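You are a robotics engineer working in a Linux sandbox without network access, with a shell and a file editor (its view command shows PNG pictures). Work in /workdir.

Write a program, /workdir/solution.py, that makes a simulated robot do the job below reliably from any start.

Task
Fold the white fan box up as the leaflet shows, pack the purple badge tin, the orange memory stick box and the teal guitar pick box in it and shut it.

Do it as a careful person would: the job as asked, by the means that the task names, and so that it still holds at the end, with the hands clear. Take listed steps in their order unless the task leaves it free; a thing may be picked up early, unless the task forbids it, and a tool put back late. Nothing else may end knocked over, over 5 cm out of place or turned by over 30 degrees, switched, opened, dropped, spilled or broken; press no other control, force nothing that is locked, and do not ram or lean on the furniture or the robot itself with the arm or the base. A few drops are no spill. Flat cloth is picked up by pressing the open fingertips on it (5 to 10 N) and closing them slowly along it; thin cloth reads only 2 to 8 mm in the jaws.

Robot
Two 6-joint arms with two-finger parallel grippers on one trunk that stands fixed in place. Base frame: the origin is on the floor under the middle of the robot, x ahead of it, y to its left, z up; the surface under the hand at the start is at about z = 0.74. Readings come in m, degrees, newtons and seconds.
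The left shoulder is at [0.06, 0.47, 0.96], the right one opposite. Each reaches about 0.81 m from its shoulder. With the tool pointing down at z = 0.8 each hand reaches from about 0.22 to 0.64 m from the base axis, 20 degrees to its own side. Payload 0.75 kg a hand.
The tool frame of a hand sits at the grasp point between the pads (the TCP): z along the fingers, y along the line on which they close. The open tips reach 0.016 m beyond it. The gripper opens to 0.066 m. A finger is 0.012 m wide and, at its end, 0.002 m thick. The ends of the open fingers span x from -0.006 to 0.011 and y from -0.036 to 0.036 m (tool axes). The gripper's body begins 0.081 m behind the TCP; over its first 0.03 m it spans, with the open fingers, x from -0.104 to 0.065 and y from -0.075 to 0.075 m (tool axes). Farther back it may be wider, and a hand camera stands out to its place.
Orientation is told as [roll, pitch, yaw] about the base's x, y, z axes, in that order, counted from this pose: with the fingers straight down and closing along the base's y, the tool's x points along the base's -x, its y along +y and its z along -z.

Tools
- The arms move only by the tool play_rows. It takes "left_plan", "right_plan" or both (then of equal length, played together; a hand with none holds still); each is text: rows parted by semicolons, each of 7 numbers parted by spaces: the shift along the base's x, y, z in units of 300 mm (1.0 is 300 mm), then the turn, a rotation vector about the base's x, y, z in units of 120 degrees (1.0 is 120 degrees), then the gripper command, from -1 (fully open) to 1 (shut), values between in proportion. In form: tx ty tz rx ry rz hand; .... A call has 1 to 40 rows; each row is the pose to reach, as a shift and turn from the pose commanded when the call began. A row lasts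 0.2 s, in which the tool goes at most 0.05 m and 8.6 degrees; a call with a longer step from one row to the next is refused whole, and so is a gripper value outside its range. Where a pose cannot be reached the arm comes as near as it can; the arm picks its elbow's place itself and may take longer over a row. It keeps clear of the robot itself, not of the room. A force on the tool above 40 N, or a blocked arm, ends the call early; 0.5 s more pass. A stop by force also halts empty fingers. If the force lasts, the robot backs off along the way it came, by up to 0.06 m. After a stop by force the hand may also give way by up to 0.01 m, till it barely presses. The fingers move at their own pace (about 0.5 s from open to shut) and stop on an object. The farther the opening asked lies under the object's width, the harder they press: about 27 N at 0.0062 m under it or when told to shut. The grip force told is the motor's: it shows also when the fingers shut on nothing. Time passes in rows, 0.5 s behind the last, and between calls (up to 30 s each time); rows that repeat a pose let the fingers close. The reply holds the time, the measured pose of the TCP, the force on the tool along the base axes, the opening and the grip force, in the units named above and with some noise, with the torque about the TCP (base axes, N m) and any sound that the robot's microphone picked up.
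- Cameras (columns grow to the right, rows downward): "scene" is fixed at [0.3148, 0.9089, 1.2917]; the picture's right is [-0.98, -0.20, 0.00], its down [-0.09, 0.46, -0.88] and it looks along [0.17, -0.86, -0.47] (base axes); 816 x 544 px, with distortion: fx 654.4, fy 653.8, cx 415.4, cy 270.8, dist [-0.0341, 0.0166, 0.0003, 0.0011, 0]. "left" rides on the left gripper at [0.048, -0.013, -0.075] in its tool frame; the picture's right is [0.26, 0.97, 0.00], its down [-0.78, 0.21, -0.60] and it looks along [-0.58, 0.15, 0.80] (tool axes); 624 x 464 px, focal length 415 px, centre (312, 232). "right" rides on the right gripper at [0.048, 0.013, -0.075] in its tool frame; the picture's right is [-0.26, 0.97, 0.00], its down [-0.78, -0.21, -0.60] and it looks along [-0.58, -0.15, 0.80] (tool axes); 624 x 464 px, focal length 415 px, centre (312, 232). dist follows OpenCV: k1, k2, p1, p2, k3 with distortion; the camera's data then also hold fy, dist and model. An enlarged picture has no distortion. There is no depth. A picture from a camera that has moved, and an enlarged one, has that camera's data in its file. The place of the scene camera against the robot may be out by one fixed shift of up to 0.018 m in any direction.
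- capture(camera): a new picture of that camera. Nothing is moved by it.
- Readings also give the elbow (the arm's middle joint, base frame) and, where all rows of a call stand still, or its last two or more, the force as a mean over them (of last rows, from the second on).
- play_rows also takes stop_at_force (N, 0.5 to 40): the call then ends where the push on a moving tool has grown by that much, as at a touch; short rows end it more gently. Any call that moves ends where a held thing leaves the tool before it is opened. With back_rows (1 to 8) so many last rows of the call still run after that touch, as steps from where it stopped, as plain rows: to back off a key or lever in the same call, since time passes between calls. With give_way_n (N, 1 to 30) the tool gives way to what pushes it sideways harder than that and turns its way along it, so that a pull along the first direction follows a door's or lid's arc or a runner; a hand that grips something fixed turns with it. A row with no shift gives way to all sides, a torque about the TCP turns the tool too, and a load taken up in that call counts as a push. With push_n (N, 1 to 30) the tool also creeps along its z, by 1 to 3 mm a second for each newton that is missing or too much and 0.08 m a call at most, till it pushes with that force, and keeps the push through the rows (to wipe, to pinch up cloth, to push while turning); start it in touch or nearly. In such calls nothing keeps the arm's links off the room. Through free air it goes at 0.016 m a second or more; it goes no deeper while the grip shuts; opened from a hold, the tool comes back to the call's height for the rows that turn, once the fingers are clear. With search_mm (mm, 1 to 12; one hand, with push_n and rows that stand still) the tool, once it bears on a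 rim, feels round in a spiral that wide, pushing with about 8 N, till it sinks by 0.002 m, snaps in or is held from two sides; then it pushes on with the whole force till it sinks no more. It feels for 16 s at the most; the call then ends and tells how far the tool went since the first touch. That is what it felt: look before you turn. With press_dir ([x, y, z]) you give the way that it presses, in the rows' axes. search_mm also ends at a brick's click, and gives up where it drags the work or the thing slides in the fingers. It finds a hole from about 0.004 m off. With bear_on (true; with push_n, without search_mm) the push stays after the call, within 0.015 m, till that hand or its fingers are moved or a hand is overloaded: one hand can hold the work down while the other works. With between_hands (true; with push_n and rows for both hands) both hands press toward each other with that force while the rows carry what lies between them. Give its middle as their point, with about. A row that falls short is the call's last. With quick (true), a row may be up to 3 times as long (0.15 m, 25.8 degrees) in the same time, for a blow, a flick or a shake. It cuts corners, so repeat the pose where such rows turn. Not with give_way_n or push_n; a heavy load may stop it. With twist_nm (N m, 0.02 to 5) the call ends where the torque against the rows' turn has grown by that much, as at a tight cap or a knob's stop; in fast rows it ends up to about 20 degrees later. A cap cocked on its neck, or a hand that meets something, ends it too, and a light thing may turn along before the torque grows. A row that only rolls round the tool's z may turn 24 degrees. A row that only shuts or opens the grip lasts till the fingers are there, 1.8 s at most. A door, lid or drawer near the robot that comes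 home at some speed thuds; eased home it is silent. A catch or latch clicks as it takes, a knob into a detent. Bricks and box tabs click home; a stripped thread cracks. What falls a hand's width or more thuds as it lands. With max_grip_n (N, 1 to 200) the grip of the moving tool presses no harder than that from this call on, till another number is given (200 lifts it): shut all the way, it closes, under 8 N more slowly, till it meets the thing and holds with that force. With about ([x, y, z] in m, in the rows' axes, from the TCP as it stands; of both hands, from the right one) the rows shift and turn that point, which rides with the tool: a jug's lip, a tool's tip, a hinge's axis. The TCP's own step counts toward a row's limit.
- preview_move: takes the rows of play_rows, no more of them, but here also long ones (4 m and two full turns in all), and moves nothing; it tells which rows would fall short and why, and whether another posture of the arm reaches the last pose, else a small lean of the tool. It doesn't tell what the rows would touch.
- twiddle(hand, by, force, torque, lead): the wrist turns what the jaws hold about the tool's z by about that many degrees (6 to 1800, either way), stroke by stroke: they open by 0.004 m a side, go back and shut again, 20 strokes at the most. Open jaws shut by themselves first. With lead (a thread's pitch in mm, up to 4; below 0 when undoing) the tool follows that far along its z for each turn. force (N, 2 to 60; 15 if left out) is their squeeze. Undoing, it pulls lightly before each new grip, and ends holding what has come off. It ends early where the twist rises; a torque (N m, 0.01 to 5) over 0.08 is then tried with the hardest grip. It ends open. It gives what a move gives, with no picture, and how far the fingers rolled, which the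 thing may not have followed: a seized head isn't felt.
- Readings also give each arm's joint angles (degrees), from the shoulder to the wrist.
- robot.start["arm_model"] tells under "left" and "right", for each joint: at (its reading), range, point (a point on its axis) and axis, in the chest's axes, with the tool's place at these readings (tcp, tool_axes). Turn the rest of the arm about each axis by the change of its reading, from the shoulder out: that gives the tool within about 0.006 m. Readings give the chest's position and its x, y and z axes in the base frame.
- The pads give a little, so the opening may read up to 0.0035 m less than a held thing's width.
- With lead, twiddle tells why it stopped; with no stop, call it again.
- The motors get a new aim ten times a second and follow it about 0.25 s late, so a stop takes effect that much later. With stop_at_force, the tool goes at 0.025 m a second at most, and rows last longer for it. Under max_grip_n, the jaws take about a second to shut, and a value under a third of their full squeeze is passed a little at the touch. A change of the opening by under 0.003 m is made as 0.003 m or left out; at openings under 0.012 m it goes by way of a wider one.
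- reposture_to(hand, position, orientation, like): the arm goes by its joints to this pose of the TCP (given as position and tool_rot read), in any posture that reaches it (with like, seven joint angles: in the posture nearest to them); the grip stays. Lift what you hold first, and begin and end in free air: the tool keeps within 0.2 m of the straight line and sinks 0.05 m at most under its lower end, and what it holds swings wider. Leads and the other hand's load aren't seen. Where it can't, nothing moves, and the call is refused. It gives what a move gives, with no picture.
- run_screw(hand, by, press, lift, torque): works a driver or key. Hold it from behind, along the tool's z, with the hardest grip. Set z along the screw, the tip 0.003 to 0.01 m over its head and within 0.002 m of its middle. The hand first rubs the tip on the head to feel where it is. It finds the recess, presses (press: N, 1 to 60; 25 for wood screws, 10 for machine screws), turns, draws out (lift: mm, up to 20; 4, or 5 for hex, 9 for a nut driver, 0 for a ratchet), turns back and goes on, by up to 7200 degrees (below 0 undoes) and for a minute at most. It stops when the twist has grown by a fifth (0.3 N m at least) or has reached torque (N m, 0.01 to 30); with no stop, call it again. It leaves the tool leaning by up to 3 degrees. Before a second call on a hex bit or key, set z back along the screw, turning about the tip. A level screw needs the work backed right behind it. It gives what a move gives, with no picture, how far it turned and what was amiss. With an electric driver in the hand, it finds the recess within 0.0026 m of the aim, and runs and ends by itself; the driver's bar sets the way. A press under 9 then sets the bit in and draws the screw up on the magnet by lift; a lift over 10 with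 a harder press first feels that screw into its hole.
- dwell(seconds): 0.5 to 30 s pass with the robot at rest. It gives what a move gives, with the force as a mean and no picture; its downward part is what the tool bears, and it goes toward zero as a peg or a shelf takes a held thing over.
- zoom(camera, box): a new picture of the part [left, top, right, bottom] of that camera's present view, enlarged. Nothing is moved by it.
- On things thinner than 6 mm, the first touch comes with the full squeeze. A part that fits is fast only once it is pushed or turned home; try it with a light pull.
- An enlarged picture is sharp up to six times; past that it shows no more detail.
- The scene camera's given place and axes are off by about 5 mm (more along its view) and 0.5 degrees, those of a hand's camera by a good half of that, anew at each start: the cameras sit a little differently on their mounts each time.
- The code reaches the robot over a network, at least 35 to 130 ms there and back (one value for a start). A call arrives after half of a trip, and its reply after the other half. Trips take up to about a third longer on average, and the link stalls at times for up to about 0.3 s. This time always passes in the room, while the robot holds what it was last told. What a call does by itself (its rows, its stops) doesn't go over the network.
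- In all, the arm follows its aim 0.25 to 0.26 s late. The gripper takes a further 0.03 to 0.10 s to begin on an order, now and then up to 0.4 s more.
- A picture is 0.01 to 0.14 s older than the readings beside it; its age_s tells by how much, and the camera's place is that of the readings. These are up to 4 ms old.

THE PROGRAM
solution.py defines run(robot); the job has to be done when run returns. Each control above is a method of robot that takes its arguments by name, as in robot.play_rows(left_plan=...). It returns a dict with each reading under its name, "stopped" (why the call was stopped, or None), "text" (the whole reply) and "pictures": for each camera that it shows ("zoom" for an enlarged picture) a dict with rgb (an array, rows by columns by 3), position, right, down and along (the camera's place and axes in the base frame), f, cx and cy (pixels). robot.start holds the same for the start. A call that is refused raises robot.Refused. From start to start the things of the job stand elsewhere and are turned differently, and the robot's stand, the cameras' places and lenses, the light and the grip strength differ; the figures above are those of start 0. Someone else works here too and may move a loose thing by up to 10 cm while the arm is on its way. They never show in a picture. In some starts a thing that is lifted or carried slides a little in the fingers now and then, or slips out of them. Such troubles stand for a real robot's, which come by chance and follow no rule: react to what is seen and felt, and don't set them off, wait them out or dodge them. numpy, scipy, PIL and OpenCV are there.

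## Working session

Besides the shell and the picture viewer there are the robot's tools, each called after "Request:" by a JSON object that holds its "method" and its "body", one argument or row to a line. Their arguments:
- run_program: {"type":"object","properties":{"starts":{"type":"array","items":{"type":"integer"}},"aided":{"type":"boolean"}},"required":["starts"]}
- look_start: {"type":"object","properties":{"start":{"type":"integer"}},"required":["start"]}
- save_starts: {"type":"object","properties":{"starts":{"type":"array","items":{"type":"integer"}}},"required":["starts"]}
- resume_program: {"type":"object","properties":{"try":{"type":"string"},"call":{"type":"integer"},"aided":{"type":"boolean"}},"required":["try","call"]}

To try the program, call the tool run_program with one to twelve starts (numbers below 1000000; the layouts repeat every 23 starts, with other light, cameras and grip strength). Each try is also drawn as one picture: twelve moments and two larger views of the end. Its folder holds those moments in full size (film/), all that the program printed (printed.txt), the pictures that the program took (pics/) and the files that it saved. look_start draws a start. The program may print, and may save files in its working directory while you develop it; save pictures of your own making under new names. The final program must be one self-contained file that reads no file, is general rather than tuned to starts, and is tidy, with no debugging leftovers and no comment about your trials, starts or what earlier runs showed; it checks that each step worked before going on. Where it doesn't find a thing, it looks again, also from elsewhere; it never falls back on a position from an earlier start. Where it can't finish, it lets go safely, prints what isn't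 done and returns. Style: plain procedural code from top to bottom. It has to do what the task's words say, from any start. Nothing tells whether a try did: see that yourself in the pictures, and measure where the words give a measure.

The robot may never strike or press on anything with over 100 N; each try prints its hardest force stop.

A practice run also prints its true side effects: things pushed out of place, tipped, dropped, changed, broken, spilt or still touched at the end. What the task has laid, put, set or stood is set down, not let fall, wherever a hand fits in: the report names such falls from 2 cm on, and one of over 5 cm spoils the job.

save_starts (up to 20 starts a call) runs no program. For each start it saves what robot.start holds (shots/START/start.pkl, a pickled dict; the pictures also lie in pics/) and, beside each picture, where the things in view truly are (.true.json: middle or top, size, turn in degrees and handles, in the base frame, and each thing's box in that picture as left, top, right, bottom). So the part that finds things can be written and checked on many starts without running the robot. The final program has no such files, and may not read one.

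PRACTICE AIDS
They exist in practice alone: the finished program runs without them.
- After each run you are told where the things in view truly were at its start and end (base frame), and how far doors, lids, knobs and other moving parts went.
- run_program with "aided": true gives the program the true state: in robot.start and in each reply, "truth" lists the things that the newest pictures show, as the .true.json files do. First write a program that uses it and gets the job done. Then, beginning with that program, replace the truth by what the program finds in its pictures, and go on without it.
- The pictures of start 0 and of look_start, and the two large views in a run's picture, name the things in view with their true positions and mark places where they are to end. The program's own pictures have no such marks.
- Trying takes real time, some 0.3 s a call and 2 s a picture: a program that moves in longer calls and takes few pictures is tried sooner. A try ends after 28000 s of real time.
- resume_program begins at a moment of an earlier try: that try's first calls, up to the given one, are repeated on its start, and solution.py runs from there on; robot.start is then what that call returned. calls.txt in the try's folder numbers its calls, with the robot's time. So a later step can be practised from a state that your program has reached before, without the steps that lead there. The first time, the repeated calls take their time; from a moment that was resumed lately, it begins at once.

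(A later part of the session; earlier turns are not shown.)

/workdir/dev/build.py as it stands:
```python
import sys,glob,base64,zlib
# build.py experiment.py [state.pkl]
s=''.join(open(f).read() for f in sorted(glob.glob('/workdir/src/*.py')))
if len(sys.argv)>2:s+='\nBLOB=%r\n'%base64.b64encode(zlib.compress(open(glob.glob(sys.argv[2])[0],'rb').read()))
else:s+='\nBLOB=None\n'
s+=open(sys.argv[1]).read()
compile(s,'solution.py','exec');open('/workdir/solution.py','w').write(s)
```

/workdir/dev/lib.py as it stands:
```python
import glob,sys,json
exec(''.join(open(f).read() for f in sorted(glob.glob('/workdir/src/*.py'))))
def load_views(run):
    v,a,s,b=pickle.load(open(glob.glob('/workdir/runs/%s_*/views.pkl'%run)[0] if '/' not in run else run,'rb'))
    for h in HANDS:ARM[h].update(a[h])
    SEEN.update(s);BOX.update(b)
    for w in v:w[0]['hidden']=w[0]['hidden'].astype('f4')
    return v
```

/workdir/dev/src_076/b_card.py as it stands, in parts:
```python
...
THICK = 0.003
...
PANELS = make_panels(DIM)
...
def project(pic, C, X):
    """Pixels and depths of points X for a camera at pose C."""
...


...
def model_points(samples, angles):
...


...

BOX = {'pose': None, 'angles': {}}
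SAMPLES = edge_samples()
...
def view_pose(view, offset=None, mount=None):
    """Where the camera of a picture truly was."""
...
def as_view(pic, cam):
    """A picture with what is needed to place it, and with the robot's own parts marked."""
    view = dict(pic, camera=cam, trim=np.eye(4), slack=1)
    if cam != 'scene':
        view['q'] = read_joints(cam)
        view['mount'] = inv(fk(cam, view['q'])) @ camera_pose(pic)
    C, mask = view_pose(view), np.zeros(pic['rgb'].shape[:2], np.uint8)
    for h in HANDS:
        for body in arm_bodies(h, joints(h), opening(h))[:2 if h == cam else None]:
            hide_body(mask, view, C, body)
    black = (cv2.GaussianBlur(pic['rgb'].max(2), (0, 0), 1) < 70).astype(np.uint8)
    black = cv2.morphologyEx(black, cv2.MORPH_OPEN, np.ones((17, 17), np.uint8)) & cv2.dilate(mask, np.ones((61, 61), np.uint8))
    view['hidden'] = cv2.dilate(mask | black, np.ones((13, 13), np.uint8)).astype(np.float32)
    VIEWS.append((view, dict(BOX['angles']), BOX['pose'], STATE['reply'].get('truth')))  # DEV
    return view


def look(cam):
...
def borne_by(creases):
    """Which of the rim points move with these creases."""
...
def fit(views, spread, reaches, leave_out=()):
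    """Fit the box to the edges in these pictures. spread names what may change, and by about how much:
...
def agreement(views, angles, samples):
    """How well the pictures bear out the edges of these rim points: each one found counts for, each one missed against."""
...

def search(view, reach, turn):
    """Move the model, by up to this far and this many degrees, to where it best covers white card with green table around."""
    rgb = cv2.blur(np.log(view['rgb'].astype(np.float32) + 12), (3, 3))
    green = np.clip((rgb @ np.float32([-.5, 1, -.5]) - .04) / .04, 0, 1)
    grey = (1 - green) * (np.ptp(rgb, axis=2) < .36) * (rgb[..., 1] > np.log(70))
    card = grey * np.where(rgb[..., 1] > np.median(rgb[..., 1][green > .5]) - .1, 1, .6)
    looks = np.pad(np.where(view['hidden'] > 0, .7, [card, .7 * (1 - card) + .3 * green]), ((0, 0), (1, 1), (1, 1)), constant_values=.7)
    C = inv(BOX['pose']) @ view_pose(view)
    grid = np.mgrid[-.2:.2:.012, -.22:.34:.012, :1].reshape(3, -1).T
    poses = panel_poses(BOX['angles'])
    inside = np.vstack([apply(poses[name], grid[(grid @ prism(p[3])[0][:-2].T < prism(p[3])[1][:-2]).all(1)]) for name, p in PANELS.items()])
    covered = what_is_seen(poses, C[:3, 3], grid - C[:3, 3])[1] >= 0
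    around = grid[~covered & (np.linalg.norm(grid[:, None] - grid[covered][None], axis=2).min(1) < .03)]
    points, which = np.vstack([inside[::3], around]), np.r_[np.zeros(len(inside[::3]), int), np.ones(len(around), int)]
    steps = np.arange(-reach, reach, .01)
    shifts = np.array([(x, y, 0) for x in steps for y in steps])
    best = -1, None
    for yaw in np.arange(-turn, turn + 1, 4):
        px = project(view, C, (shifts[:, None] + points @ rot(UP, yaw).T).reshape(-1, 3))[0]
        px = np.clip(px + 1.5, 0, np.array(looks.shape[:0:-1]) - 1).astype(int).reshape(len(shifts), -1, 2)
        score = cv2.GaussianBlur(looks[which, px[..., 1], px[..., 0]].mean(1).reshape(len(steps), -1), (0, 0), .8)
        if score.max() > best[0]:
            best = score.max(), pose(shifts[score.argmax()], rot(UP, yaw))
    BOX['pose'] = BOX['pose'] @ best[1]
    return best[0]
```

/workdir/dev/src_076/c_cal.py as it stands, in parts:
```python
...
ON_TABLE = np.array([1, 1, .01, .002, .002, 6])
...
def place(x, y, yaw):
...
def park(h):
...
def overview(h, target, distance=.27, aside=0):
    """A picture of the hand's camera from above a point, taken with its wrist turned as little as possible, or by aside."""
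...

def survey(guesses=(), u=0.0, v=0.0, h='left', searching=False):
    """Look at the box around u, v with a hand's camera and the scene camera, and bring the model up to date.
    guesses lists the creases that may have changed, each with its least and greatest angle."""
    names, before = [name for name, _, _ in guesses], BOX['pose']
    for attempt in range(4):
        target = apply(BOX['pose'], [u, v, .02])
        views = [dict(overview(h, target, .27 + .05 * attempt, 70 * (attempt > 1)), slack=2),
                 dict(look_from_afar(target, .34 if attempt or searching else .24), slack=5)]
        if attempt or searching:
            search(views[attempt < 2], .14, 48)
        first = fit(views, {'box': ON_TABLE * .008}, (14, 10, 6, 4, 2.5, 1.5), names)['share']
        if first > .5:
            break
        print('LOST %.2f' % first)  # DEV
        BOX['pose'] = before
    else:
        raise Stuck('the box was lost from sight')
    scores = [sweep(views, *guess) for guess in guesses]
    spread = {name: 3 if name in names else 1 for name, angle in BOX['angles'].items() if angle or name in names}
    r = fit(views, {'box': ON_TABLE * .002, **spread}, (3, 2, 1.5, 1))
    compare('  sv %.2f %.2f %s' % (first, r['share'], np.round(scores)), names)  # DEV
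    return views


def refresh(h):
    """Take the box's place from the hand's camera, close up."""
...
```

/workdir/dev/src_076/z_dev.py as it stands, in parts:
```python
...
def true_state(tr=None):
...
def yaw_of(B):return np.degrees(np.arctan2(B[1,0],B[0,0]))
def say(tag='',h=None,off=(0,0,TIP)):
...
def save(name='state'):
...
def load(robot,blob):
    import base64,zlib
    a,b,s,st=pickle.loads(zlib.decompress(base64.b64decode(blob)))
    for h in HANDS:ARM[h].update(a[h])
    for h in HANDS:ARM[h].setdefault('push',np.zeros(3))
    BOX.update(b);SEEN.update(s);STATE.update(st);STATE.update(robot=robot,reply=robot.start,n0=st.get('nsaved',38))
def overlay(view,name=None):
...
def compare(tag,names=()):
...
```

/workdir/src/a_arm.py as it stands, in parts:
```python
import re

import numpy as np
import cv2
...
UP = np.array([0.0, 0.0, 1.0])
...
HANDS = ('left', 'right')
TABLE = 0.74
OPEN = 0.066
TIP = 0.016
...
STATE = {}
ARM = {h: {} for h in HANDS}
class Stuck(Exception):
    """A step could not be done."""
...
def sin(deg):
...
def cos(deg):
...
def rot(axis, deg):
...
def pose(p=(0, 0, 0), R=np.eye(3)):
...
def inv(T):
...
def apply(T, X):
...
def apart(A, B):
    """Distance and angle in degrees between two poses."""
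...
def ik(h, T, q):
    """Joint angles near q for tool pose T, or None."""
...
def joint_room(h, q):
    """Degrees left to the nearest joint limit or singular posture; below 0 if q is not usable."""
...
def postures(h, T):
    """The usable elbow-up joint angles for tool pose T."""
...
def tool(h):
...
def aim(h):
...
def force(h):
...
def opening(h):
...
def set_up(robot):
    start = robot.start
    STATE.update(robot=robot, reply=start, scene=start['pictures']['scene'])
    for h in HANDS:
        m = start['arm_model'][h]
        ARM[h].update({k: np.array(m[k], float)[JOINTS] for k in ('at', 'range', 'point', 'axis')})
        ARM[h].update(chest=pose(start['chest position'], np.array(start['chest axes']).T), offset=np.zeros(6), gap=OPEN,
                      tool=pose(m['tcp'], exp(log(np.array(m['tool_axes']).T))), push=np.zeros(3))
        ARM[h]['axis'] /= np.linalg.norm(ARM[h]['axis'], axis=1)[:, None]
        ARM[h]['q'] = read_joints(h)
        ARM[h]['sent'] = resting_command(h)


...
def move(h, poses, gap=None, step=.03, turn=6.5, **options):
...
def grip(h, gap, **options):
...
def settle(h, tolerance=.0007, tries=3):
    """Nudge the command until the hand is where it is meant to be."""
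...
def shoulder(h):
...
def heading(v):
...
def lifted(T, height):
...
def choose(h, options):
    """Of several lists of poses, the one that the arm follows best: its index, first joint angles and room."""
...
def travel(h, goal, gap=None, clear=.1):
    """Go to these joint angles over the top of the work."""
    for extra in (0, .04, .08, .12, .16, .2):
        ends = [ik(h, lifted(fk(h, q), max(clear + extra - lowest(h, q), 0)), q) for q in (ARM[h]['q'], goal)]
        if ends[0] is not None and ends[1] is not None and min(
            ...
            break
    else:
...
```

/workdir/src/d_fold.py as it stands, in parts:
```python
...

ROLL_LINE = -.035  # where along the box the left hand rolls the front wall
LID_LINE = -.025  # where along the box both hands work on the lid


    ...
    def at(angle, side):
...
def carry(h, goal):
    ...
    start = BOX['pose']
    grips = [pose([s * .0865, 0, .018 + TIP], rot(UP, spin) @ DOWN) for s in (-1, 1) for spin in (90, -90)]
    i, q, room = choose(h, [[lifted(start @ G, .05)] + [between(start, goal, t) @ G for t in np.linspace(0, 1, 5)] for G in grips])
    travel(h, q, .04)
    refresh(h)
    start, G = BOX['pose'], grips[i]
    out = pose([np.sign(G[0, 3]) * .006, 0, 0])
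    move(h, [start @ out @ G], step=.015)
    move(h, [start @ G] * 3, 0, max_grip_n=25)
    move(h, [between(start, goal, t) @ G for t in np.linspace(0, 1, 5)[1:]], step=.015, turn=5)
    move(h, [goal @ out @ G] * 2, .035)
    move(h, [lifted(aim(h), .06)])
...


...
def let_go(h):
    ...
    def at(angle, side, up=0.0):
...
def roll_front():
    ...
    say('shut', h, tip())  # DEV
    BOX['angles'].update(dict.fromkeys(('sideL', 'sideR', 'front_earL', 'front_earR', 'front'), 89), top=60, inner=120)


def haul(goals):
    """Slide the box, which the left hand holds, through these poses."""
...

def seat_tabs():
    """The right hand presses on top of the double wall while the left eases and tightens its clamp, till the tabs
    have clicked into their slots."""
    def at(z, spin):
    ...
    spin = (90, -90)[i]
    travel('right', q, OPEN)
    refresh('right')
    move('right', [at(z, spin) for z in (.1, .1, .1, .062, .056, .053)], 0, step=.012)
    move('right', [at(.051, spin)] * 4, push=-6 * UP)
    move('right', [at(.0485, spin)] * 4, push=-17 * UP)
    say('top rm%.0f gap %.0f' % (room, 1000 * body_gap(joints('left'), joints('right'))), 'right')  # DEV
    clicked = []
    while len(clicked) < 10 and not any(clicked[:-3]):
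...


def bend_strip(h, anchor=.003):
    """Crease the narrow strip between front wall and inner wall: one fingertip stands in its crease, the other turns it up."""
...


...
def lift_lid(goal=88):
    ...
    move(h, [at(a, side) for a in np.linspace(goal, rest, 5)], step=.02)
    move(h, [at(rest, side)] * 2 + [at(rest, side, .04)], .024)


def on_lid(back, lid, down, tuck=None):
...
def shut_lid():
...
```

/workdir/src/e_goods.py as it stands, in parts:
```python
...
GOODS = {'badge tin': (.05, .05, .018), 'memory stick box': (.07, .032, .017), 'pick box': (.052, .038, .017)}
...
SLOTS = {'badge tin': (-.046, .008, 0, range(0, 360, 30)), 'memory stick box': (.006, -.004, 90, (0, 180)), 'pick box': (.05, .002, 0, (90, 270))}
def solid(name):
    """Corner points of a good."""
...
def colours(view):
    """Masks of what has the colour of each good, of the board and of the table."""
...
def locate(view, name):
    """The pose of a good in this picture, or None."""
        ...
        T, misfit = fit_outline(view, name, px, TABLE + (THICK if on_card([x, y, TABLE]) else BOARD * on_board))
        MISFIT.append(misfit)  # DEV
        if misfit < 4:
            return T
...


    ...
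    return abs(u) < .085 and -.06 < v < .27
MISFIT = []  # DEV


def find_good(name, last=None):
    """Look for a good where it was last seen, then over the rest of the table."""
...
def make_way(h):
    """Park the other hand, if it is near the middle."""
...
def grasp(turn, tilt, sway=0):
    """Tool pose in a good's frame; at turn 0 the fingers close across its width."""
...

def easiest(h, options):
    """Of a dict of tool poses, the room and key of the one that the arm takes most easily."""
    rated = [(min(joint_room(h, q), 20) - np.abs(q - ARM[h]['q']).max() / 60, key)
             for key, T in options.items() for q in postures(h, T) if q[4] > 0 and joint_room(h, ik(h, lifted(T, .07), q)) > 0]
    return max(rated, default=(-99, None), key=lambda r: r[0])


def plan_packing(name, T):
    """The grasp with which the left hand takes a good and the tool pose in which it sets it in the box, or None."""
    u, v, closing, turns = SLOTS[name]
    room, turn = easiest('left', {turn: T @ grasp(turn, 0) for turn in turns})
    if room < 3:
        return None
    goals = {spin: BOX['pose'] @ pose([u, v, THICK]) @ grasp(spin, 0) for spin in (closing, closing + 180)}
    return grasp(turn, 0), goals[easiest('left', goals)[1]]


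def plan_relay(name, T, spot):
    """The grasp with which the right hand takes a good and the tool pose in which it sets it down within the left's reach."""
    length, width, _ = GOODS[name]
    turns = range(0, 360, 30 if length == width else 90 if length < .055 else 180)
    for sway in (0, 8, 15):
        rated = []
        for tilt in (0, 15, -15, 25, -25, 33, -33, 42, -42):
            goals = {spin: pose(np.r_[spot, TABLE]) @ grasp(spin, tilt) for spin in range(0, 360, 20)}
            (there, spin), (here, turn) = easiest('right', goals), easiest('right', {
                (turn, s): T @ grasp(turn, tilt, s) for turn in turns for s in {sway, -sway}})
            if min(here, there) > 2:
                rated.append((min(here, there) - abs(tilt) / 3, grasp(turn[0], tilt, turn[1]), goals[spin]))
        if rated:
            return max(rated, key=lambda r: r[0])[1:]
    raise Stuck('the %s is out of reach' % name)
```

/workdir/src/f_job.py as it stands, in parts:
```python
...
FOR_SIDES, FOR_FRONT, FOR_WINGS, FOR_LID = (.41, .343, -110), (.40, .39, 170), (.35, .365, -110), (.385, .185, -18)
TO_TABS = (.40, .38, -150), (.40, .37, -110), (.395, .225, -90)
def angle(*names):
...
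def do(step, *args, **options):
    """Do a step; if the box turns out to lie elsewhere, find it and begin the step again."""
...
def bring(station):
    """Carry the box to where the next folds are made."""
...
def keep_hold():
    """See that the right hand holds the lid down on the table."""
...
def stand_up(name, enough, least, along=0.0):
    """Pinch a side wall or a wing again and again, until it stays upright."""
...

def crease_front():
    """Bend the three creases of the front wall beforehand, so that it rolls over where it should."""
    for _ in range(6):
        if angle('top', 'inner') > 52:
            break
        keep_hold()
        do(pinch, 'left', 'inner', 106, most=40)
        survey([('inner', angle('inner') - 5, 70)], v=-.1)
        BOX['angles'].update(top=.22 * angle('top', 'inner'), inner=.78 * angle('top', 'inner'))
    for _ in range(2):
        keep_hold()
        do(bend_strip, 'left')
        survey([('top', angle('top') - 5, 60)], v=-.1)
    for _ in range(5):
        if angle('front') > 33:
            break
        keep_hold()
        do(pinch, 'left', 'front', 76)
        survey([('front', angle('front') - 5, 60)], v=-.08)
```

```bash
cd /workdir; python3 - <<'E'
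s=open('src/e_goods.py').read()
a=s.index('def easiest')
s=s[:a]+'''def easiest(h, options):
    """Of a dict of tool poses, the joint room and key of the one that the arm takes most easily."""
    rated = [(min(joint_room(h, q), joint_room(h, ik(h, lifted(T, .07), q)), 15), np.abs(q - ARM[h]['q']).max(), key)
             for key, T in options.items() for q in postures(h, T) if q[4] > 0]
    return max(rated, default=(-99, 0, None), key=lambda r: r[0] - r[1] / 60)[::2]


def plan_packing(name, T):
    """The grasp with which the left hand takes a good and, in the box frame, the tool pose in which it sets it down; or None."""
    u, v, closing, turns = SLOTS[name]
    room, turn = easiest('left', {turn: T @ grasp(turn, 0) for turn in turns})
    slots = {spin: pose([u, v, THICK]) @ grasp(spin, 0) for spin in (closing, closing + 180)}
    return (grasp(turn, 0), slots[easiest('left', {spin: BOX['pose'] @ S for spin, S in slots.items()})[1]]) if room > 3 else None


def free_spot():
    """A bare spot of the table that both hands reach."""
    make_way('left')
    view = overview('left', np.array([.34, .09, TABLE]), .33)
    bare = np.pad(colours(view)['table'] & (view['hidden'] == 0), 1)
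    disc = np.array([(r * cos(a), r * sin(a), 0) for r in (.012, .028, .046) for a in range(0, 360, 12)])
    spots = [np.array([x, y, TABLE]) for x in np.arange(.3, .41, .02) for y in np.arange(0, .2, .015)]
    for spot in sorted(spots, key=lambda p: np.linalg.norm(p - shoulder('right'))):
        px = np.clip(project(view, view_pose(view), spot + disc)[0] + 1.5, 0, np.array(bare.shape[::-1]) - 1).astype(int)
        if np.hypot(*(spot - shoulder('left'))[:2]) < .53 and bare[px[:, 1], px[:, 0]].mean() > .97:
            return spot
    raise Stuck('there is no bare spot between the hands')


def plan_relay(name, T, spot):
    """The hand and grasp that take a good from where it lies, and the tool pose in which they set it on this spot."""
    length, width, _ = GOODS[name]
    turns = range(0, 360, 30 if length == width else 90 if length < .055 else 180)
    for sway, steepest in ((0, 25), (0, 33), (8, 33), (15, 33), (15, 41)):
        rated = []
        for h in HANDS:
            for tilt in (t for t in (0, 15, -15, 25, -25, 33, -33, 41, -41) if abs(t) <= steepest):
                goals = {spin: pose(spot) @ grasp(spin, tilt) for spin in range(0, 360, 20)}
                here, turn = easiest(h, {(turn, s): T @ grasp(turn, tilt, s) for turn in turns for s in {sway, -sway}})
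                there, spin = easiest(h, goals)
                if min(here, there) > 2:
                    rated.append((min(here, there) - abs(tilt), h, grasp(turn[0], tilt, turn[1]), goals[spin]))
        if rated:
            return max(rated, key=lambda r: r[0])[1:]
    raise Stuck('the %s is out of reach' % name)


def take(h, name, T, G):
    """Pick a good up with this grasp. Returns the tool pose in which it was taken, or None if the hand is empty."""
    make_way(h)
    over = pose(.025 * (T @ G)[:3, 0] * (G[2, 2] < -.99) + .06 * UP) @ T @ G
    travel(h, choose(h, [[over, T @ G]])[1], OPEN, .07)
    seen = locate(look(h), name)
    if seen is None or apart(seen, T)[0] > .03:
        return None
    good_error(name, seen)  # DEV
    length, width, _ = GOODS[name]
    turn = (heading((inv(T) @ seen)[:, 0]) + 90) % 180 - 90
    if abs(turn) > 25 and length != width:
        return None
    T = pose(seen[:3, 3], T[:3, :3] @ rot(UP, turn * (length != width)))
    across_it = length if abs(G[0, 1]) > .7 else width
    move(h, [T @ G @ pose([0, 0, -.035]), T @ G @ pose([0, 0, -.018]), T @ G], min(across_it + .022, OPEN), step=.012)
    settle(h, .0015)
    move(h, [T @ G] * 7, 0, max_grip_n=10)
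    say('took %s' % name, h)  # DEV
    if abs(opening(h) + .001 - across_it) > .006:
        release(h)
        return None
    ARM[h]['load'] = [apply(inv(G), solid(name) * [1.15, 1.15, 1])]
    move(h, [lifted(T @ G, .02), lifted(T @ G, .06)], step=.015)
    return T @ G


def release(h):
    move(h, [aim(h)] * 3, min(opening(h) + .009, OPEN))
    move(h, [aim(h) @ pose([0, 0, -.025]), lifted(aim(h), .07)], step=.015)
    ARM[h]['load'] = []


def go_over(h, T):
    travel(h, choose(h, [[lifted(T, .06), T]])[1], clear=.06)


def set_down(h, T):
    """Lower what the hand holds, if it is still there, until the tool is at this pose, and let go."""
    if opening(h) > .02:
        move(h, [lifted(T, .02), lifted(T, .005)], step=.012)
        settle(h, .0015)
        move(h, [T] * 3, push=-1.5 * UP)
        say('set', h)  # DEV
    release(h)


def is_packed(name, T):
    u, v, _ = apply(inv(BOX['pose']) @ T, solid(name)).T
    return np.abs(u).max() < .079 and v.min() > -.05 and v.max() < .061
'''
s=s.replace("MISFIT = []  # DEV\n","").replace("        MISFIT.append(misfit)  # DEV\n","        print('m%.1f' % misfit, end=' ')  # DEV\n")
open('src/e_goods.py','w').write(s)

s=open('src/a_arm.py').read()
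s=s.replace("push=np.zeros(3))\n        ARM[h]['axis']","push=np.zeros(3), load=[])\n        ARM[h]['axis']")
s=s.replace('''    """Go to these joint angles over the top of the work."""
''','''    """Go to these joint angles over the top of the work."""
    clear = max(clear, model_points(SAMPLES, BOX['angles'])[:, 2].max() + .025)
''')
open('src/a_arm.py','w').write(s)

s=open('src/b_card.py').read()
s=s.replace("[:2 if h == cam else None]:","[:2 if h == cam else None] + [apply(tool(h), p) for p in ARM[h]['load']]:")
s=s.replace('''def search(view, reach''','''def likeliest(views, options):
    """Set the creases to those of several sets of angles that fit the pictures best."""
    scores = [agreement(views, {**BOX['angles'], **angles}, SAMPLES[borne_by(angles)]) for angles in options]
    BOX['angles'].update(options[np.argmax(scores)])
    compare('  lk %.0f first %.0f' % (max(scores), scores[0]), options[0])  # DEV


def search(view, reach''')
s=s.replace("BOX = {'pose': None, 'angles': {}}","BOX = {'pose': None, 'angles': dict.fromkeys(PANELS, 0.0)}")
open('src/b_card.py','w').write(s)

s=open('src/c_cal.py').read()
s=s.replace(", h='left', searching=False):",", h='left'):").replace(" or searching","")
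open('src/c_cal.py','w').write(s)

s=open('src/d_fold.py').read()
s=s.replace("""    travel('right', q, OPEN)
    refresh('right')
    move('right', [at(z, spin) for z in (.1,""","""    travel('right', q, OPEN)
    with suppress(Moved):
        refresh('right')
    move('right', [at(z, spin) for z in (.1,""")
s=s.replace("""grips = [pose([s * .0865, 0, .018 + TIP]""","""grips = [pose([s * .0865, 0, .023 + TIP]""")
s=s.replace("""    travel(h, q, .04)
    refresh(h)
    start, G""","""    travel(h, q, .04)
    refresh(h)
    start, G""").replace("move(h, [start @ out @ G], step=.015)","move(h, [start @ out @ G], .032, step=.015)").replace("move(h, [goal @ out @ G] * 2, .035)","move(h, [goal @ out @ G] * 2, .028)")
s=s.replace("""    move(h, [at(rest, side)] * 2 + [at(rest, side, .04)], .024)
""","""    move(h, [at(rest, side)] * 2 + [at(rest, side, .04)], .024)
    BOX['angles'].update(back=.6 * rest, lid=.4 * rest)
""")
open('src/d_fold.py','w').write(s)
s=open('src/a_arm.py').read()
s=s.replace("import re\n","import re\nfrom contextlib import suppress\n",1)
open('src/a_arm.py','w').write(s)

s=open('src/f_job.py').read()
a=s.index('def crease_front')
s=s[:a]+'''def crease_front():
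    """Bend the three creases of the front wall beforehand, so that it rolls over where it should."""
    for _ in range(5):
        if angle('top', 'inner') > 42:
            break
        keep_hold()
        do(pinch, 'left', 'inner', 88)
        survey([('inner', angle('inner') - 5, 70)], v=-.1)
        BOX['angles'].update(top=.22 * angle('top', 'inner'), inner=.78 * angle('top', 'inner'))
    keep_hold()
    do(bend_strip, 'left')
    BOX['angles']['inner'] = 45
    survey([('top', 10, 50)], v=-.1)
    for _ in range(5):
        if angle('front') > 33:
            break
        keep_hold()
        do(pinch, 'left', 'front', 76)
        survey([('front', angle('front') - 5, 60)], v=-.08)


def fold_front():
    """Roll the front wall over the ears and press its tabs home. It springs open again if they have not caught."""
    home = dict(front=90, top=88, inner=92)
    sprung = [dict(front=f, top=t, inner=i) for f in range(40, 64, 3) for t, i in ((28, 58), (33, 65), (38, 71))]
    for _ in range(4):
        bring(FOR_FRONT)
        keep_hold()
        do(roll_front)
        if .005 < opening('left') < .013:
            let_go('right')
            park('right')
            haul([place(*station) for station in TO_TABS])
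            seat_tabs()
            park('right')
            haul([place(*FOR_WINGS)])
        unclamp()
        likeliest(survey([('front', 90, 90)], v=-.04), [home] + sprung)
        if angle('front') > 80:
            return
    raise Stuck('the front wall does not stay rolled')


def pack(name):
    """The left hand sets a good in the box. If it cannot take it from straight above, it is first brought nearer."""
    T = None
    for _ in range(10):
        T = find_good(name, T)
        if is_packed(name, T):
            return
        bring(FOR_WINGS)
        plan = plan_packing(name, T)
        h, G, goal = ('left', *plan) if plan else plan_relay(name, T, free_spot())
        taken = take(h, name, T, G)
        if taken is None:
            continue
        go_over(h, BOX['pose'] @ goal if plan else goal)
        try:
            if plan:
                refresh(h)
                goal = BOX['pose'] @ goal
            set_down(h, goal)
            T = goal @ inv(G)
        except Moved:
            go_over(h, taken)
            set_down(h, taken)
            survey()
    raise Stuck('the %s does not get into the box' % name)


def fold_lid_flaps():
    make_way('left')
    bring(FOR_WINGS)
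    for name in ('wingL', 'wingR'):
        stand_up(name, 87, 80, .18)
    bring(FOR_LID)
    for _ in range(7):
        before = angle('tuck')
        if before > 56:
            break
        do(pinch, 'left', 'tuck', 85 if before < 40 else 104, most=30 if before < 40 else 34)
        survey([('tuck', before - 5, 80)], v=.2)
    if angle('tuck') < 45:
        raise Stuck('the tuck does not stay bent')


def shut():
    do(steady)
    do(lift_lid)
    views = survey([('back', angle('back'), angle('back'))], v=.1)
    likeliest(views, [dict(back=b, lid=l) for b in range(9, 40, 3) for l in range(2, 27, 3)])
    save('sL')  # DEV
    shut_lid()
'''
open('src/f_job.py','w').write(s)
s=open('src/d_fold.py').read()
s=s.replace('''def seat_tabs''','''def unclamp():
    move('left', [aim('left')] * 3, .03)
    move('left', [aim('left')] * 2 + [lifted(aim('left'), .08)], .06)


def seat_tabs''')
open('src/d_fold.py','w').write(s)
s=open('src/z_dev.py').read()
s=s.replace("ARM[h].setdefault('push',np.zeros(3))","ARM[h].setdefault('push',np.zeros(3));ARM[h].setdefault('load',[])")
s+='''def good_error(name,T):
    t=[t for t in STATE['reply'].get('truth') or [] if t['name'].endswith(name)]
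    print(name[:5],(T[:3,3]*1000).round(),*([((T[:2,3]-t[0]['centre'][:2])*1000).round(),'%.0f'%((yaw_of(T)-t[0]['yaw']+90)%180-90)] if t else []))
'''
open('src/z_dev.py','w').write(s)
E
cat > dev/m2.py <<'E'
def main(robot):
    home = dict(front=90, top=88, inner=92)
    sprung = [dict(front=f, top=t, inner=i) for f in range(40, 64, 3) for t, i in ((28, 58), (33, 65), (38, 71))]
    seat_tabs();park('right');haul([place(*FOR_WINGS)]);unclamp()
    likeliest(survey([('front', 90, 90)], v=-.04), [home] + sprung);save('s4')
    for name in GOODS:pack(name)
    save('s5')
E
python3 dev/build.py dev/m2.py 'runs/078_*/sH.pkl'
```

```text
(no output)
```

Request:
{"method": "resume_program", "body": {
  "try": "runs/078_start0",
  "call": 493,
  "aided": true
}}

```text
start 0: the program crashed; ended at 824 s after 40 calls; force stops 0; side effects: none; picture: runs/080_start0/film.png
truly, at the start (base frame, m): white fan box middle [0.459, 0.238, 0.741], turned -75.0 degrees; purple badge tin middle [0.434, -0.022, 0.758], turned -180.0 degrees; white fan box inside top [0.46, 0.238, 0.743], turned -75.0 degrees; orange memory stick box middle [0.399, -0.094, 0.757], turned 161.0 degrees; teal guitar pick box middle [0.397, -0.174, 0.757], turned 177.0 degrees; brown goods board middle [0.408, -0.096, 0.744], turned 168.0 degrees; white fan box inner wall middle [0.32, 0.201, 0.741], turned to 0.0 degrees (shut 90.0, open 0.0); white fan box wall top middle [0.345, 0.208, 0.741], turned to -0.0 degrees (shut 90.0, open 0.0); white fan box right front ear middle [0.395, 0.108, 0.741], turned to -0.0 degrees (shut 90.0, open 0.0); white fan box front wall middle [0.37, 0.214, 0.741], turned to -0.0 degrees (shut 90.0, open 0.0); white fan box right side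 middle [0.486, 0.132, 0.741], turned to 0.0 degrees (shut 90.0, open 0.0); white fan box left front ear middle [0.34, 0.319, 0.741], turned to -0.0 degrees (shut 90.0, open 0.0); white fan box left side middle [0.431, 0.343, 0.741], turned to 0.0 degrees (shut 90.0, open 0.0); white fan box right back ear middle [0.574, 0.156, 0.741], turned to 0.0 degrees (shut 90.0, open 0.0); white fan box back wall middle [0.547, 0.261, 0.741], turned to -0.0 degrees (shut 90.0, open 0.0); white fan box left back ear middle [0.519, 0.366, 0.741], turned to 0.0 degrees (shut 90.0, open 0.0)
truly, at the end (base frame, m): white fan box middle [0.347, 0.363, 0.742], turned -111.0 degrees; purple badge tin middle [0.434, -0.022, 0.758], turned -180.0 degrees; white fan box inside top [0.348, 0.362, 0.743], turned -111.0 degrees; orange memory stick box middle [0.399, -0.094, 0.757], turned 161.0 degrees; teal guitar pick box middle [0.397, -0.174, 0.757], turned 177.0 degrees; white fan box inner wall middle [0.277, 0.389, 0.79], turned to 70.5 degrees (shut 90.0, open 0.0); white fan box wall top middle [0.257, 0.397, 0.781], turned to 41.6 degrees (shut 90.0, open 0.0); white fan box right side middle [0.316, 0.28, 0.764], turned to 84.9 degrees (shut 90.0, open 0.0); white fan box front wall middle [0.269, 0.392, 0.759], turned to 52.3 degrees (shut 90.0, open 0.0); white fan box left front ear middle [0.304, 0.443, 0.766], turned to 84.6 degrees (shut 90.0, open 0.0); white fan box right back ear middle [0.389, 0.279, 0.766], turned to 83.0 degrees (shut 90.0, open 0.0); white fan box left side middle [0.378, 0.445, 0.764], turned to 86.4 degrees (shut 90.0, open 0.0); white fan box left back ear middle [0.434, 0.397, 0.765], turned to 82.4 degrees (shut 90.0, open 0.0); white fan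 box back wall middle [0.433, 0.33, 0.742], turned to -0.0 degrees (shut 90.0, open 0.0); white fan box lid middle [0.514, 0.3, 0.742], turned to 0.0 degrees (shut 90.0, open 0.0); white fan box right lid wing middle [0.481, 0.206, 0.742], turned to 0.1 degrees (shut 90.0, open 0.0)
truly, parts that move: white fan box inner wall turns from 90 (shut) to 0 (open) degrees: 0 at the start, 0 to 119 on the way, 70.5 at the end; white fan box wall top turns from 90 (shut) to 0 (open) degrees: -0 at the start, -0 to 73 on the way, 41.6 at the end; white fan box right front ear turns from 90 (shut) to 0 (open) degrees: -0 at the start, -0 to 90 on the way, 83.8 at the end; white fan box front wall turns from 90 (shut) to 0 (open) degrees: -0 at the start, -0 to 90.5 on the way, 52.3 at the end; white fan box right side turns from 90 (shut) to 0 (open) degrees: 0 at the start, 0 to 88.5 on the way, 84.9 at the end; white fan box left front ear turns from 90 (shut) to 0 (open) degrees: -0 at the start, -0 to 84.6 on the way, 84.6 at the end; white fan box left side turns from 90 (shut) to 0 (open) degrees: 0 at the start, 0 to 88.5 on the way, 86.4 at the end; white fan box right back ear turns from 90 (shut) to 0 (open) degrees: 0 at the start, 0 to 83.1 on the way, 83 at the end
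r0.64/7 top rm8 gap 25 t778 | tip [60 -61 51] err [-1 0 3] F [-0 1 28] gap 0/20N
seated [0 0 0 0 0 0 0 0 0 0] t788 T=71 I=107 | tip [60 -61 50] err [-1 0 2] F [-1 1 28] gap 0/20N
hauled t798 T=72 I=109 | tip [-42 -65 19] err [1 -0 -0] F [-1 3 -2] gap 9/20N
LOST 0.46
LOST 0.50
LOST 0.25
  sv 0.51 0.50 [-5.] F=91 |pe -7 -3 0.3 TRUE I=70(92) feR=84(89) T=42(88) F=52(91) feL=85(89)
  lk -5 first -5 F=90 T=88 I=92 |pe -7 -3 0.3 TRUE I=70(92) feR=84(89) T=42(88) F=52(90) feL=85(89)
SAVED s4 call 526
m0.7 badge [434. -22. 749.] [-0. -0.] 51
SAVED state call 533
Traceback (most recent call last):
  File "solution.py", line 1792, in run
    try:main(robot)
        ~~~~^^^^^^^
  File "solution.py", line 1821, in main
    for name in GOODS:pack(name)
                      ~~~~^^^^^^
  File "solution.py", line 1699, in pack
    taken = take(h, name, T, G)
  File "solution.py", line 1502, in take
    travel(h, choose(h, [[over, T @ G]])[1], OPEN, .07)
              ~~~~~~^^^^^^^^^^^^^^^^^^^^
  File "solution.py", line 364, in choose
    raise Stuck('the %s arm does not reach' % h)
<run_path>.Stuck: the right arm does not reach
```

```bash
cd /workdir; cat > dev/t.py <<'E'
exec(open('/workdir/dev/lib.py').read())
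V=load_views('080')
def ncall():return 0
print(len(V),[v[0]['camera'] for v in V])
ims=[]
for v,a,b,t in V[1:3]+V[7:9]:
    B,an,_=true_state(t);BOX['pose']=B if B is not None else b;BOX['angles']={**a,**an}
    ims.append(cv2.resize(overlay(v),(780,540)))
cv2.imwrite('/workdir/dev/v.png',np.vstack([np.hstack(ims[:2]),np.hstack(ims[2:])]))
E
python3 dev/t.py; cat > dev/m2.py <<'E'
def tr(tag):
    B,a,tilt=true_state()
    print(tag,'F%.1f T%.1f I%.1f'%(a['front'],a['top'],a['inner']),'v%.1f'%(-69+45*sin(a['front']-90)+7*sin(a['top'])+45.8*sin(270-a['front']-a['top']-a['inner'])),'gap %.1f/%.0f'%(opening('left')*1000,STATE['reply']['left_grip_force']),'z %.1f'%(apply(inv(BOX['pose'])@tool('right'),TIP*UP)[2]*1000),'Fz %.0f'%force('right')[2],tilt)
def main(robot):
    move('right', [lifted(aim('right'),-.0025)] * 4, push=-17 * UP);tr('17')
    for g in (.009,.012,.009,.012,0,.012,0,.012,0,.012):
        grip('left',g);tr('g%.0f'%(g*1000))
E
python3 dev/build.py dev/m2.py 'runs/079_*/sP.pkl'
```

```text
11 ['right', 'left', 'scene', 'left', 'scene', 'left', 'scene', 'left', 'scene', 'right', 'left']
```

View /workdir/dev/v.png

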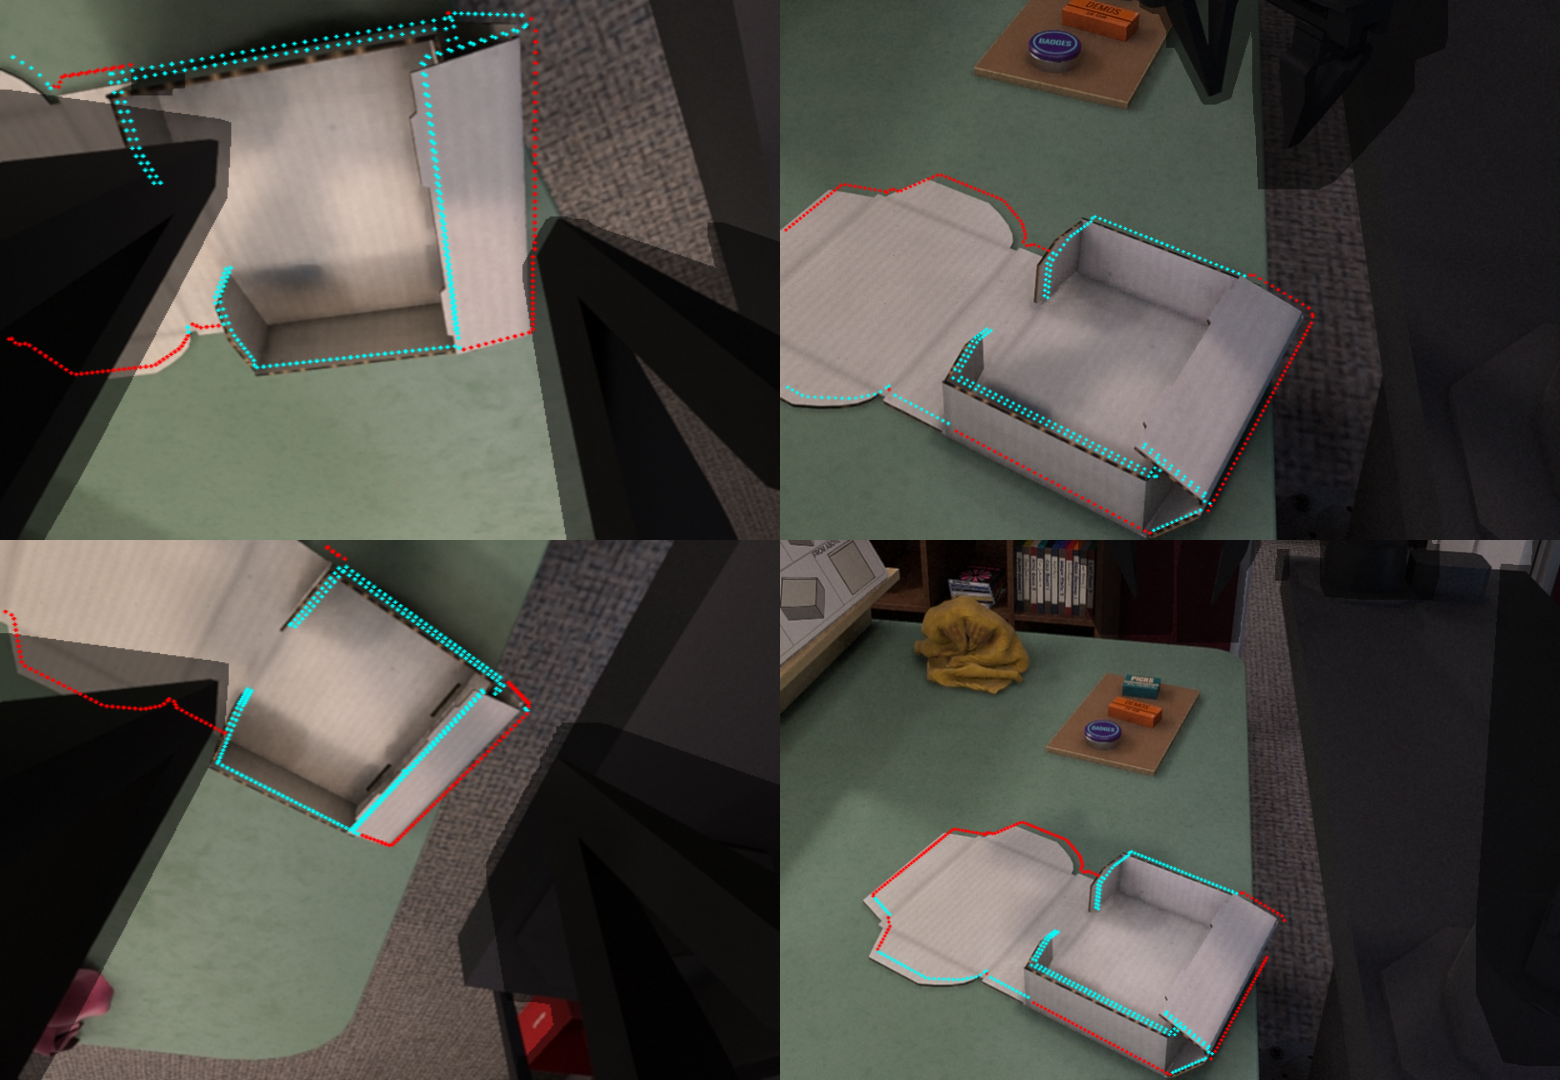

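Request:
{"method": "resume_program", "body": {
  "try": "runs/079_start0",
  "call": 497,
  "aided": true
}}

```text
start 0: the program ran to its end; ended at 789 s after 11 calls; force stops 0; side effects: fan box roll is still touched; picture: runs/081_start0/film.png
truly, at the start (base frame, m): white fan box middle [0.459, 0.238, 0.741], turned -75.0 degrees; purple badge tin middle [0.434, -0.022, 0.758], turned -180.0 degrees; white fan box inside top [0.46, 0.238, 0.743], turned -75.0 degrees; orange memory stick box middle [0.399, -0.094, 0.757], turned 161.0 degrees; teal guitar pick box middle [0.397, -0.174, 0.757], turned 177.0 degrees; brown goods board middle [0.408, -0.096, 0.744], turned 168.0 degrees; white fan box inner wall middle [0.32, 0.201, 0.741], turned to 0.0 degrees (shut 90.0, open 0.0); white fan box wall top middle [0.345, 0.208, 0.741], turned to -0.0 degrees (shut 90.0, open 0.0); white fan box right front ear middle [0.395, 0.108, 0.741], turned to -0.0 degrees (shut 90.0, open 0.0); white fan box front wall middle [0.37, 0.214, 0.741], turned to -0.0 degrees (shut 90.0, open 0.0); white fan box right side middle [0.486, 0.132, 0.741], turned to 0.0 degrees (shut 90.0, open 0.0); white fan box left front ear middle [0.34, 0.319, 0.741], turned to -0.0 degrees (shut 90.0, open 0.0); white fan box left side middle [0.431, 0.343, 0.741], turned to 0.0 degrees (shut 90.0, open 0.0); white fan box right back ear middle [0.574, 0.156, 0.741], turned to 0.0 degrees (shut 90.0, open 0.0); white fan box back wall middle [0.547, 0.261, 0.741], turned to -0.0 degrees (shut 90.0, open 0.0); white fan box left back ear middle [0.519, 0.366, 0.741], turned to 0.0 degrees (shut 90.0, open 0.0)
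truly, at the end (base frame, m): white fan box middle [0.386, 0.219, 0.742], turned -90.0 degrees; purple badge tin middle [0.434, -0.022, 0.758], turned -180.0 degrees; white fan box inside top [0.388, 0.219, 0.743], turned -90.0 degrees; orange memory stick box middle [0.399, -0.094, 0.757], turned 161.0 degrees; teal guitar pick box middle [0.397, -0.174, 0.757], turned 177.0 degrees; white fan box inner wall middle [0.324, 0.219, 0.765], turned to 94.7 degrees (shut 90.0, open 0.0); white fan box front wall middle [0.317, 0.219, 0.764], turned to 90.0 degrees (shut 90.0, open 0.0); white fan box wall top middle [0.321, 0.219, 0.787], turned to 85.7 degrees (shut 90.0, open 0.0); white fan box right side middle [0.387, 0.132, 0.764], turned to 89.0 degrees (shut 90.0, open 0.0); white fan box left side middle [0.386, 0.306, 0.764], turned to 89.0 degrees (shut 90.0, open 0.0); white fan box left back ear middle [0.455, 0.281, 0.764], turned to 82.5 degrees (shut 90.0, open 0.0); white fan box right back ear middle [0.455, 0.158, 0.764], turned to 83.0 degrees (shut 90.0, open 0.0); white fan box back wall middle [0.478, 0.219, 0.742], turned to -0.1 degrees (shut 90.0, open 0.0); white fan box lid middle [0.565, 0.22, 0.742], turned to 0.0 degrees (shut 90.0, open 0.0); white fan box right lid wing middle [0.568, 0.121, 0.742], turned to 0.0 degrees (shut 90.0, open 0.0); white fan box left lid wing middle [0.567, 0.319, 0.742], turned to 0.0 degrees (shut 90.0, open 0.0)
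truly, parts that move: white fan box inner wall turns from 90 (shut) to 0 (open) degrees: 0 at the start, 0 to 119 on the way, 94.7 at the end; white fan box wall top turns from 90 (shut) to 0 (open) degrees: -0 at the start, -0 to 85.7 on the way, 85.7 at the end; white fan box right front ear turns from 90 (shut) to 0 (open) degrees: -0 at the start, -0 to -0 on the way, -0 at the end; white fan box front wall turns from 90 (shut) to 0 (open) degrees: -0 at the start, -0 to 90.5 on the way, 90 at the end; white fan box right side turns from 90 (shut) to 0 (open) degrees: 0 at the start, 0 to 89 on the way, 89 at the end; white fan box left front ear turns from 90 (shut) to 0 (open) degrees: -0 at the start, -0 to -0 on the way, -0 at the end; white fan box left side turns from 90 (shut) to 0 (open) degrees: 0 at the start, 0 to 89 on the way, 89 at the end; white fan box right back ear turns from 90 (shut) to 0 (open) degrees: 0 at the start, 0 to 83.1 on the way, 83 at the end
17 F90.5 T61.6 I117.9 v-62.4 gap 8.6/14 z 51.1 Fz 29 0
g9 F89.7 T70.6 I106.8 v-60.3 gap 10.4/11 z 50.2 Fz 26 0
g12 F89.7 T70.5 I107.0 v-60.4 gap 13.3/0 z 50.3 Fz 28 0
g9 F89.8 T70.5 I107.0 v-60.4 gap 10.4/6 z 50.2 Fz 27 0
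g12 F89.8 T70.5 I107.0 v-60.4 gap 10.4/6 z 50.2 Fz 28 0
g0 F90.5 T72.9 I107.3 v-62.5 gap 8.6/21 z 50.0 Fz 27 0
TEXT heard: click, click
g12 F89.6 T83.7 I95.4 v-61.3 gap 11.7/0 z 49.1 Fz 25 0
g0 F89.8 T84.6 I96.0 v-62.5 gap 8.6/27 z 49.0 Fz 26 0
g12 F89.8 T84.9 I94.7 v-61.7 gap 11.7/0 z 49.0 Fz 26 0
g0 F90.0 T85.5 I95.1 v-62.5 gap 8.6/27 z 48.9 Fz 26 0
g12 F90.0 T85.7 I94.7 v-62.3 gap 11.7/0 z 48.9 Fz 26 0
SAVED state call 508
```

```bash
cd /workdir; python3 - <<'E'
s=open('src/d_fold.py').read()
a=s.index("    clicked = []");b=s.index("def bend_strip")
s=s[:a]+'''    height, seated = tool('right')[2, 3], False
    for _ in range(6):
        last = seated
        for gap in (.013, 0):
            grip('left', gap)
            seated |= 'click' in STATE['reply']['text'] or height - tool('right')[2, 3] > .002
            print('%.1f' % (1000 * (height - tool('right')[2, 3])), end=' ')  # DEV
        if last:
            break
    say('seated %s' % seated, 'right')  # DEV
    let_go('right')
    return seated


'''+s[b:]
s=s.replace('''till the tabs
    have clicked into their slots."""''','''till the tabs
    click into their slots. False if they do not."""''')
open('src/d_fold.py','w').write(s)

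s=open('src/f_job.py').read()
a=s.index("    home = dict(front=90");b=s.index("def pack(")
s=s[:a]+'''    for _ in range(4):
        bring(FOR_FRONT)
        keep_hold()
        do(roll_front)
        seated = False
        if .005 < opening('left') < .013:
            let_go('right')
            park('right')
            haul([place(*station) for station in TO_TABS])
            seated = seat_tabs()
            park('right')
            haul([place(*FOR_WINGS)])
        unclamp()
        if seated:
            BOX['angles'].update(front=90, top=87, inner=93)
            survey()
            return
        BOX['angles'].update(dict.fromkeys(HELD_BY_FRONT, 85), top=37, inner=70)
        survey([('front', 42, 62)])
    raise Stuck('the front wall does not stay rolled')


'''+s[b:]
open('src/f_job.py','w').write(s)
s=open('src/d_fold.py').read()
s=s.replace("dict.fromkeys(('sideL', 'sideR', 'front_earL', 'front_earR', 'front'), 89), top=60","dict.fromkeys(HELD_BY_FRONT, 89), front=90, top=60")
s=s.replace("\n\nROLL_LINE","HELD_BY_FRONT = ('sideL', 'sideR', 'front_earL', 'front_earR')\nROLL_LINE")
open('src/d_fold.py','w').write(s)

s=open('src/c_cal.py').read()
s=s.replace("""        first = fit(views, {'box': ON_TABLE * .008}, (14, 10, 6, 4, 2.5, 1.5), names)['share']
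        if first > .5:
            break
        print('LOST %.2f' % first)  # DEV
        BOX['pose'] = before
""","""        fit(views, {'box': ON_TABLE * .008}, (14, 10, 6), names)
        first = fit(views, {'box': ON_TABLE * .004, **bent}, (5, 4, 2.5, 1.5), names)['share']
        if first > .5:
            break
        print('LOST %.2f' % first)  # DEV
        BOX.update(before)
""")
s=s.replace("""    names, before = [name for name, _, _ in guesses], BOX['pose']
""","""    names, before = [name for name, _, _ in guesses], dict(BOX)
    bent = {name: 1.5 for name, angle in BOX['angles'].items() if angle and name not in names}
""")
s=s.replace("""    spread = {name: 3 if name in names else 1 for name, angle in BOX['angles'].items() if angle or name in names}
    r = fit(views, {'box': ON_TABLE * .002, **spread}, (3, 2, 1.5, 1))""","""    r = fit(views, {'box': ON_TABLE * .002, **bent, **dict.fromkeys(names, 3)}, (3, 2, 1.5, 1))""")
open('src/c_cal.py','w').write(s)

s=open('src/e_goods.py').read()
s=s.replace("""    over = pose(.025 * (T @ G)[:3, 0] * (G[2, 2] < -.99) + .06 * UP) @ T @ G
    travel(h, choose(h, [[over, T @ G]])[1], OPEN, .07)
""","""    travel(h, choose(h, [[T @ G @ pose([0, 0, -.06]), T @ G]])[1], OPEN, .06)
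""")
open('src/e_goods.py','w').write(s)
E
cat > dev/m2.py <<'E'
def main(robot):
    print(seat_tabs());park('right');haul([place(*FOR_WINGS)]);unclamp()
    BOX['angles'].update(front=90, top=87, inner=93);survey();save('s4')
    for name in GOODS:pack(name)
    save('s5')
E
python3 dev/build.py dev/m2.py 'runs/078_*/sH.pkl'
```

```text
(no output)
```

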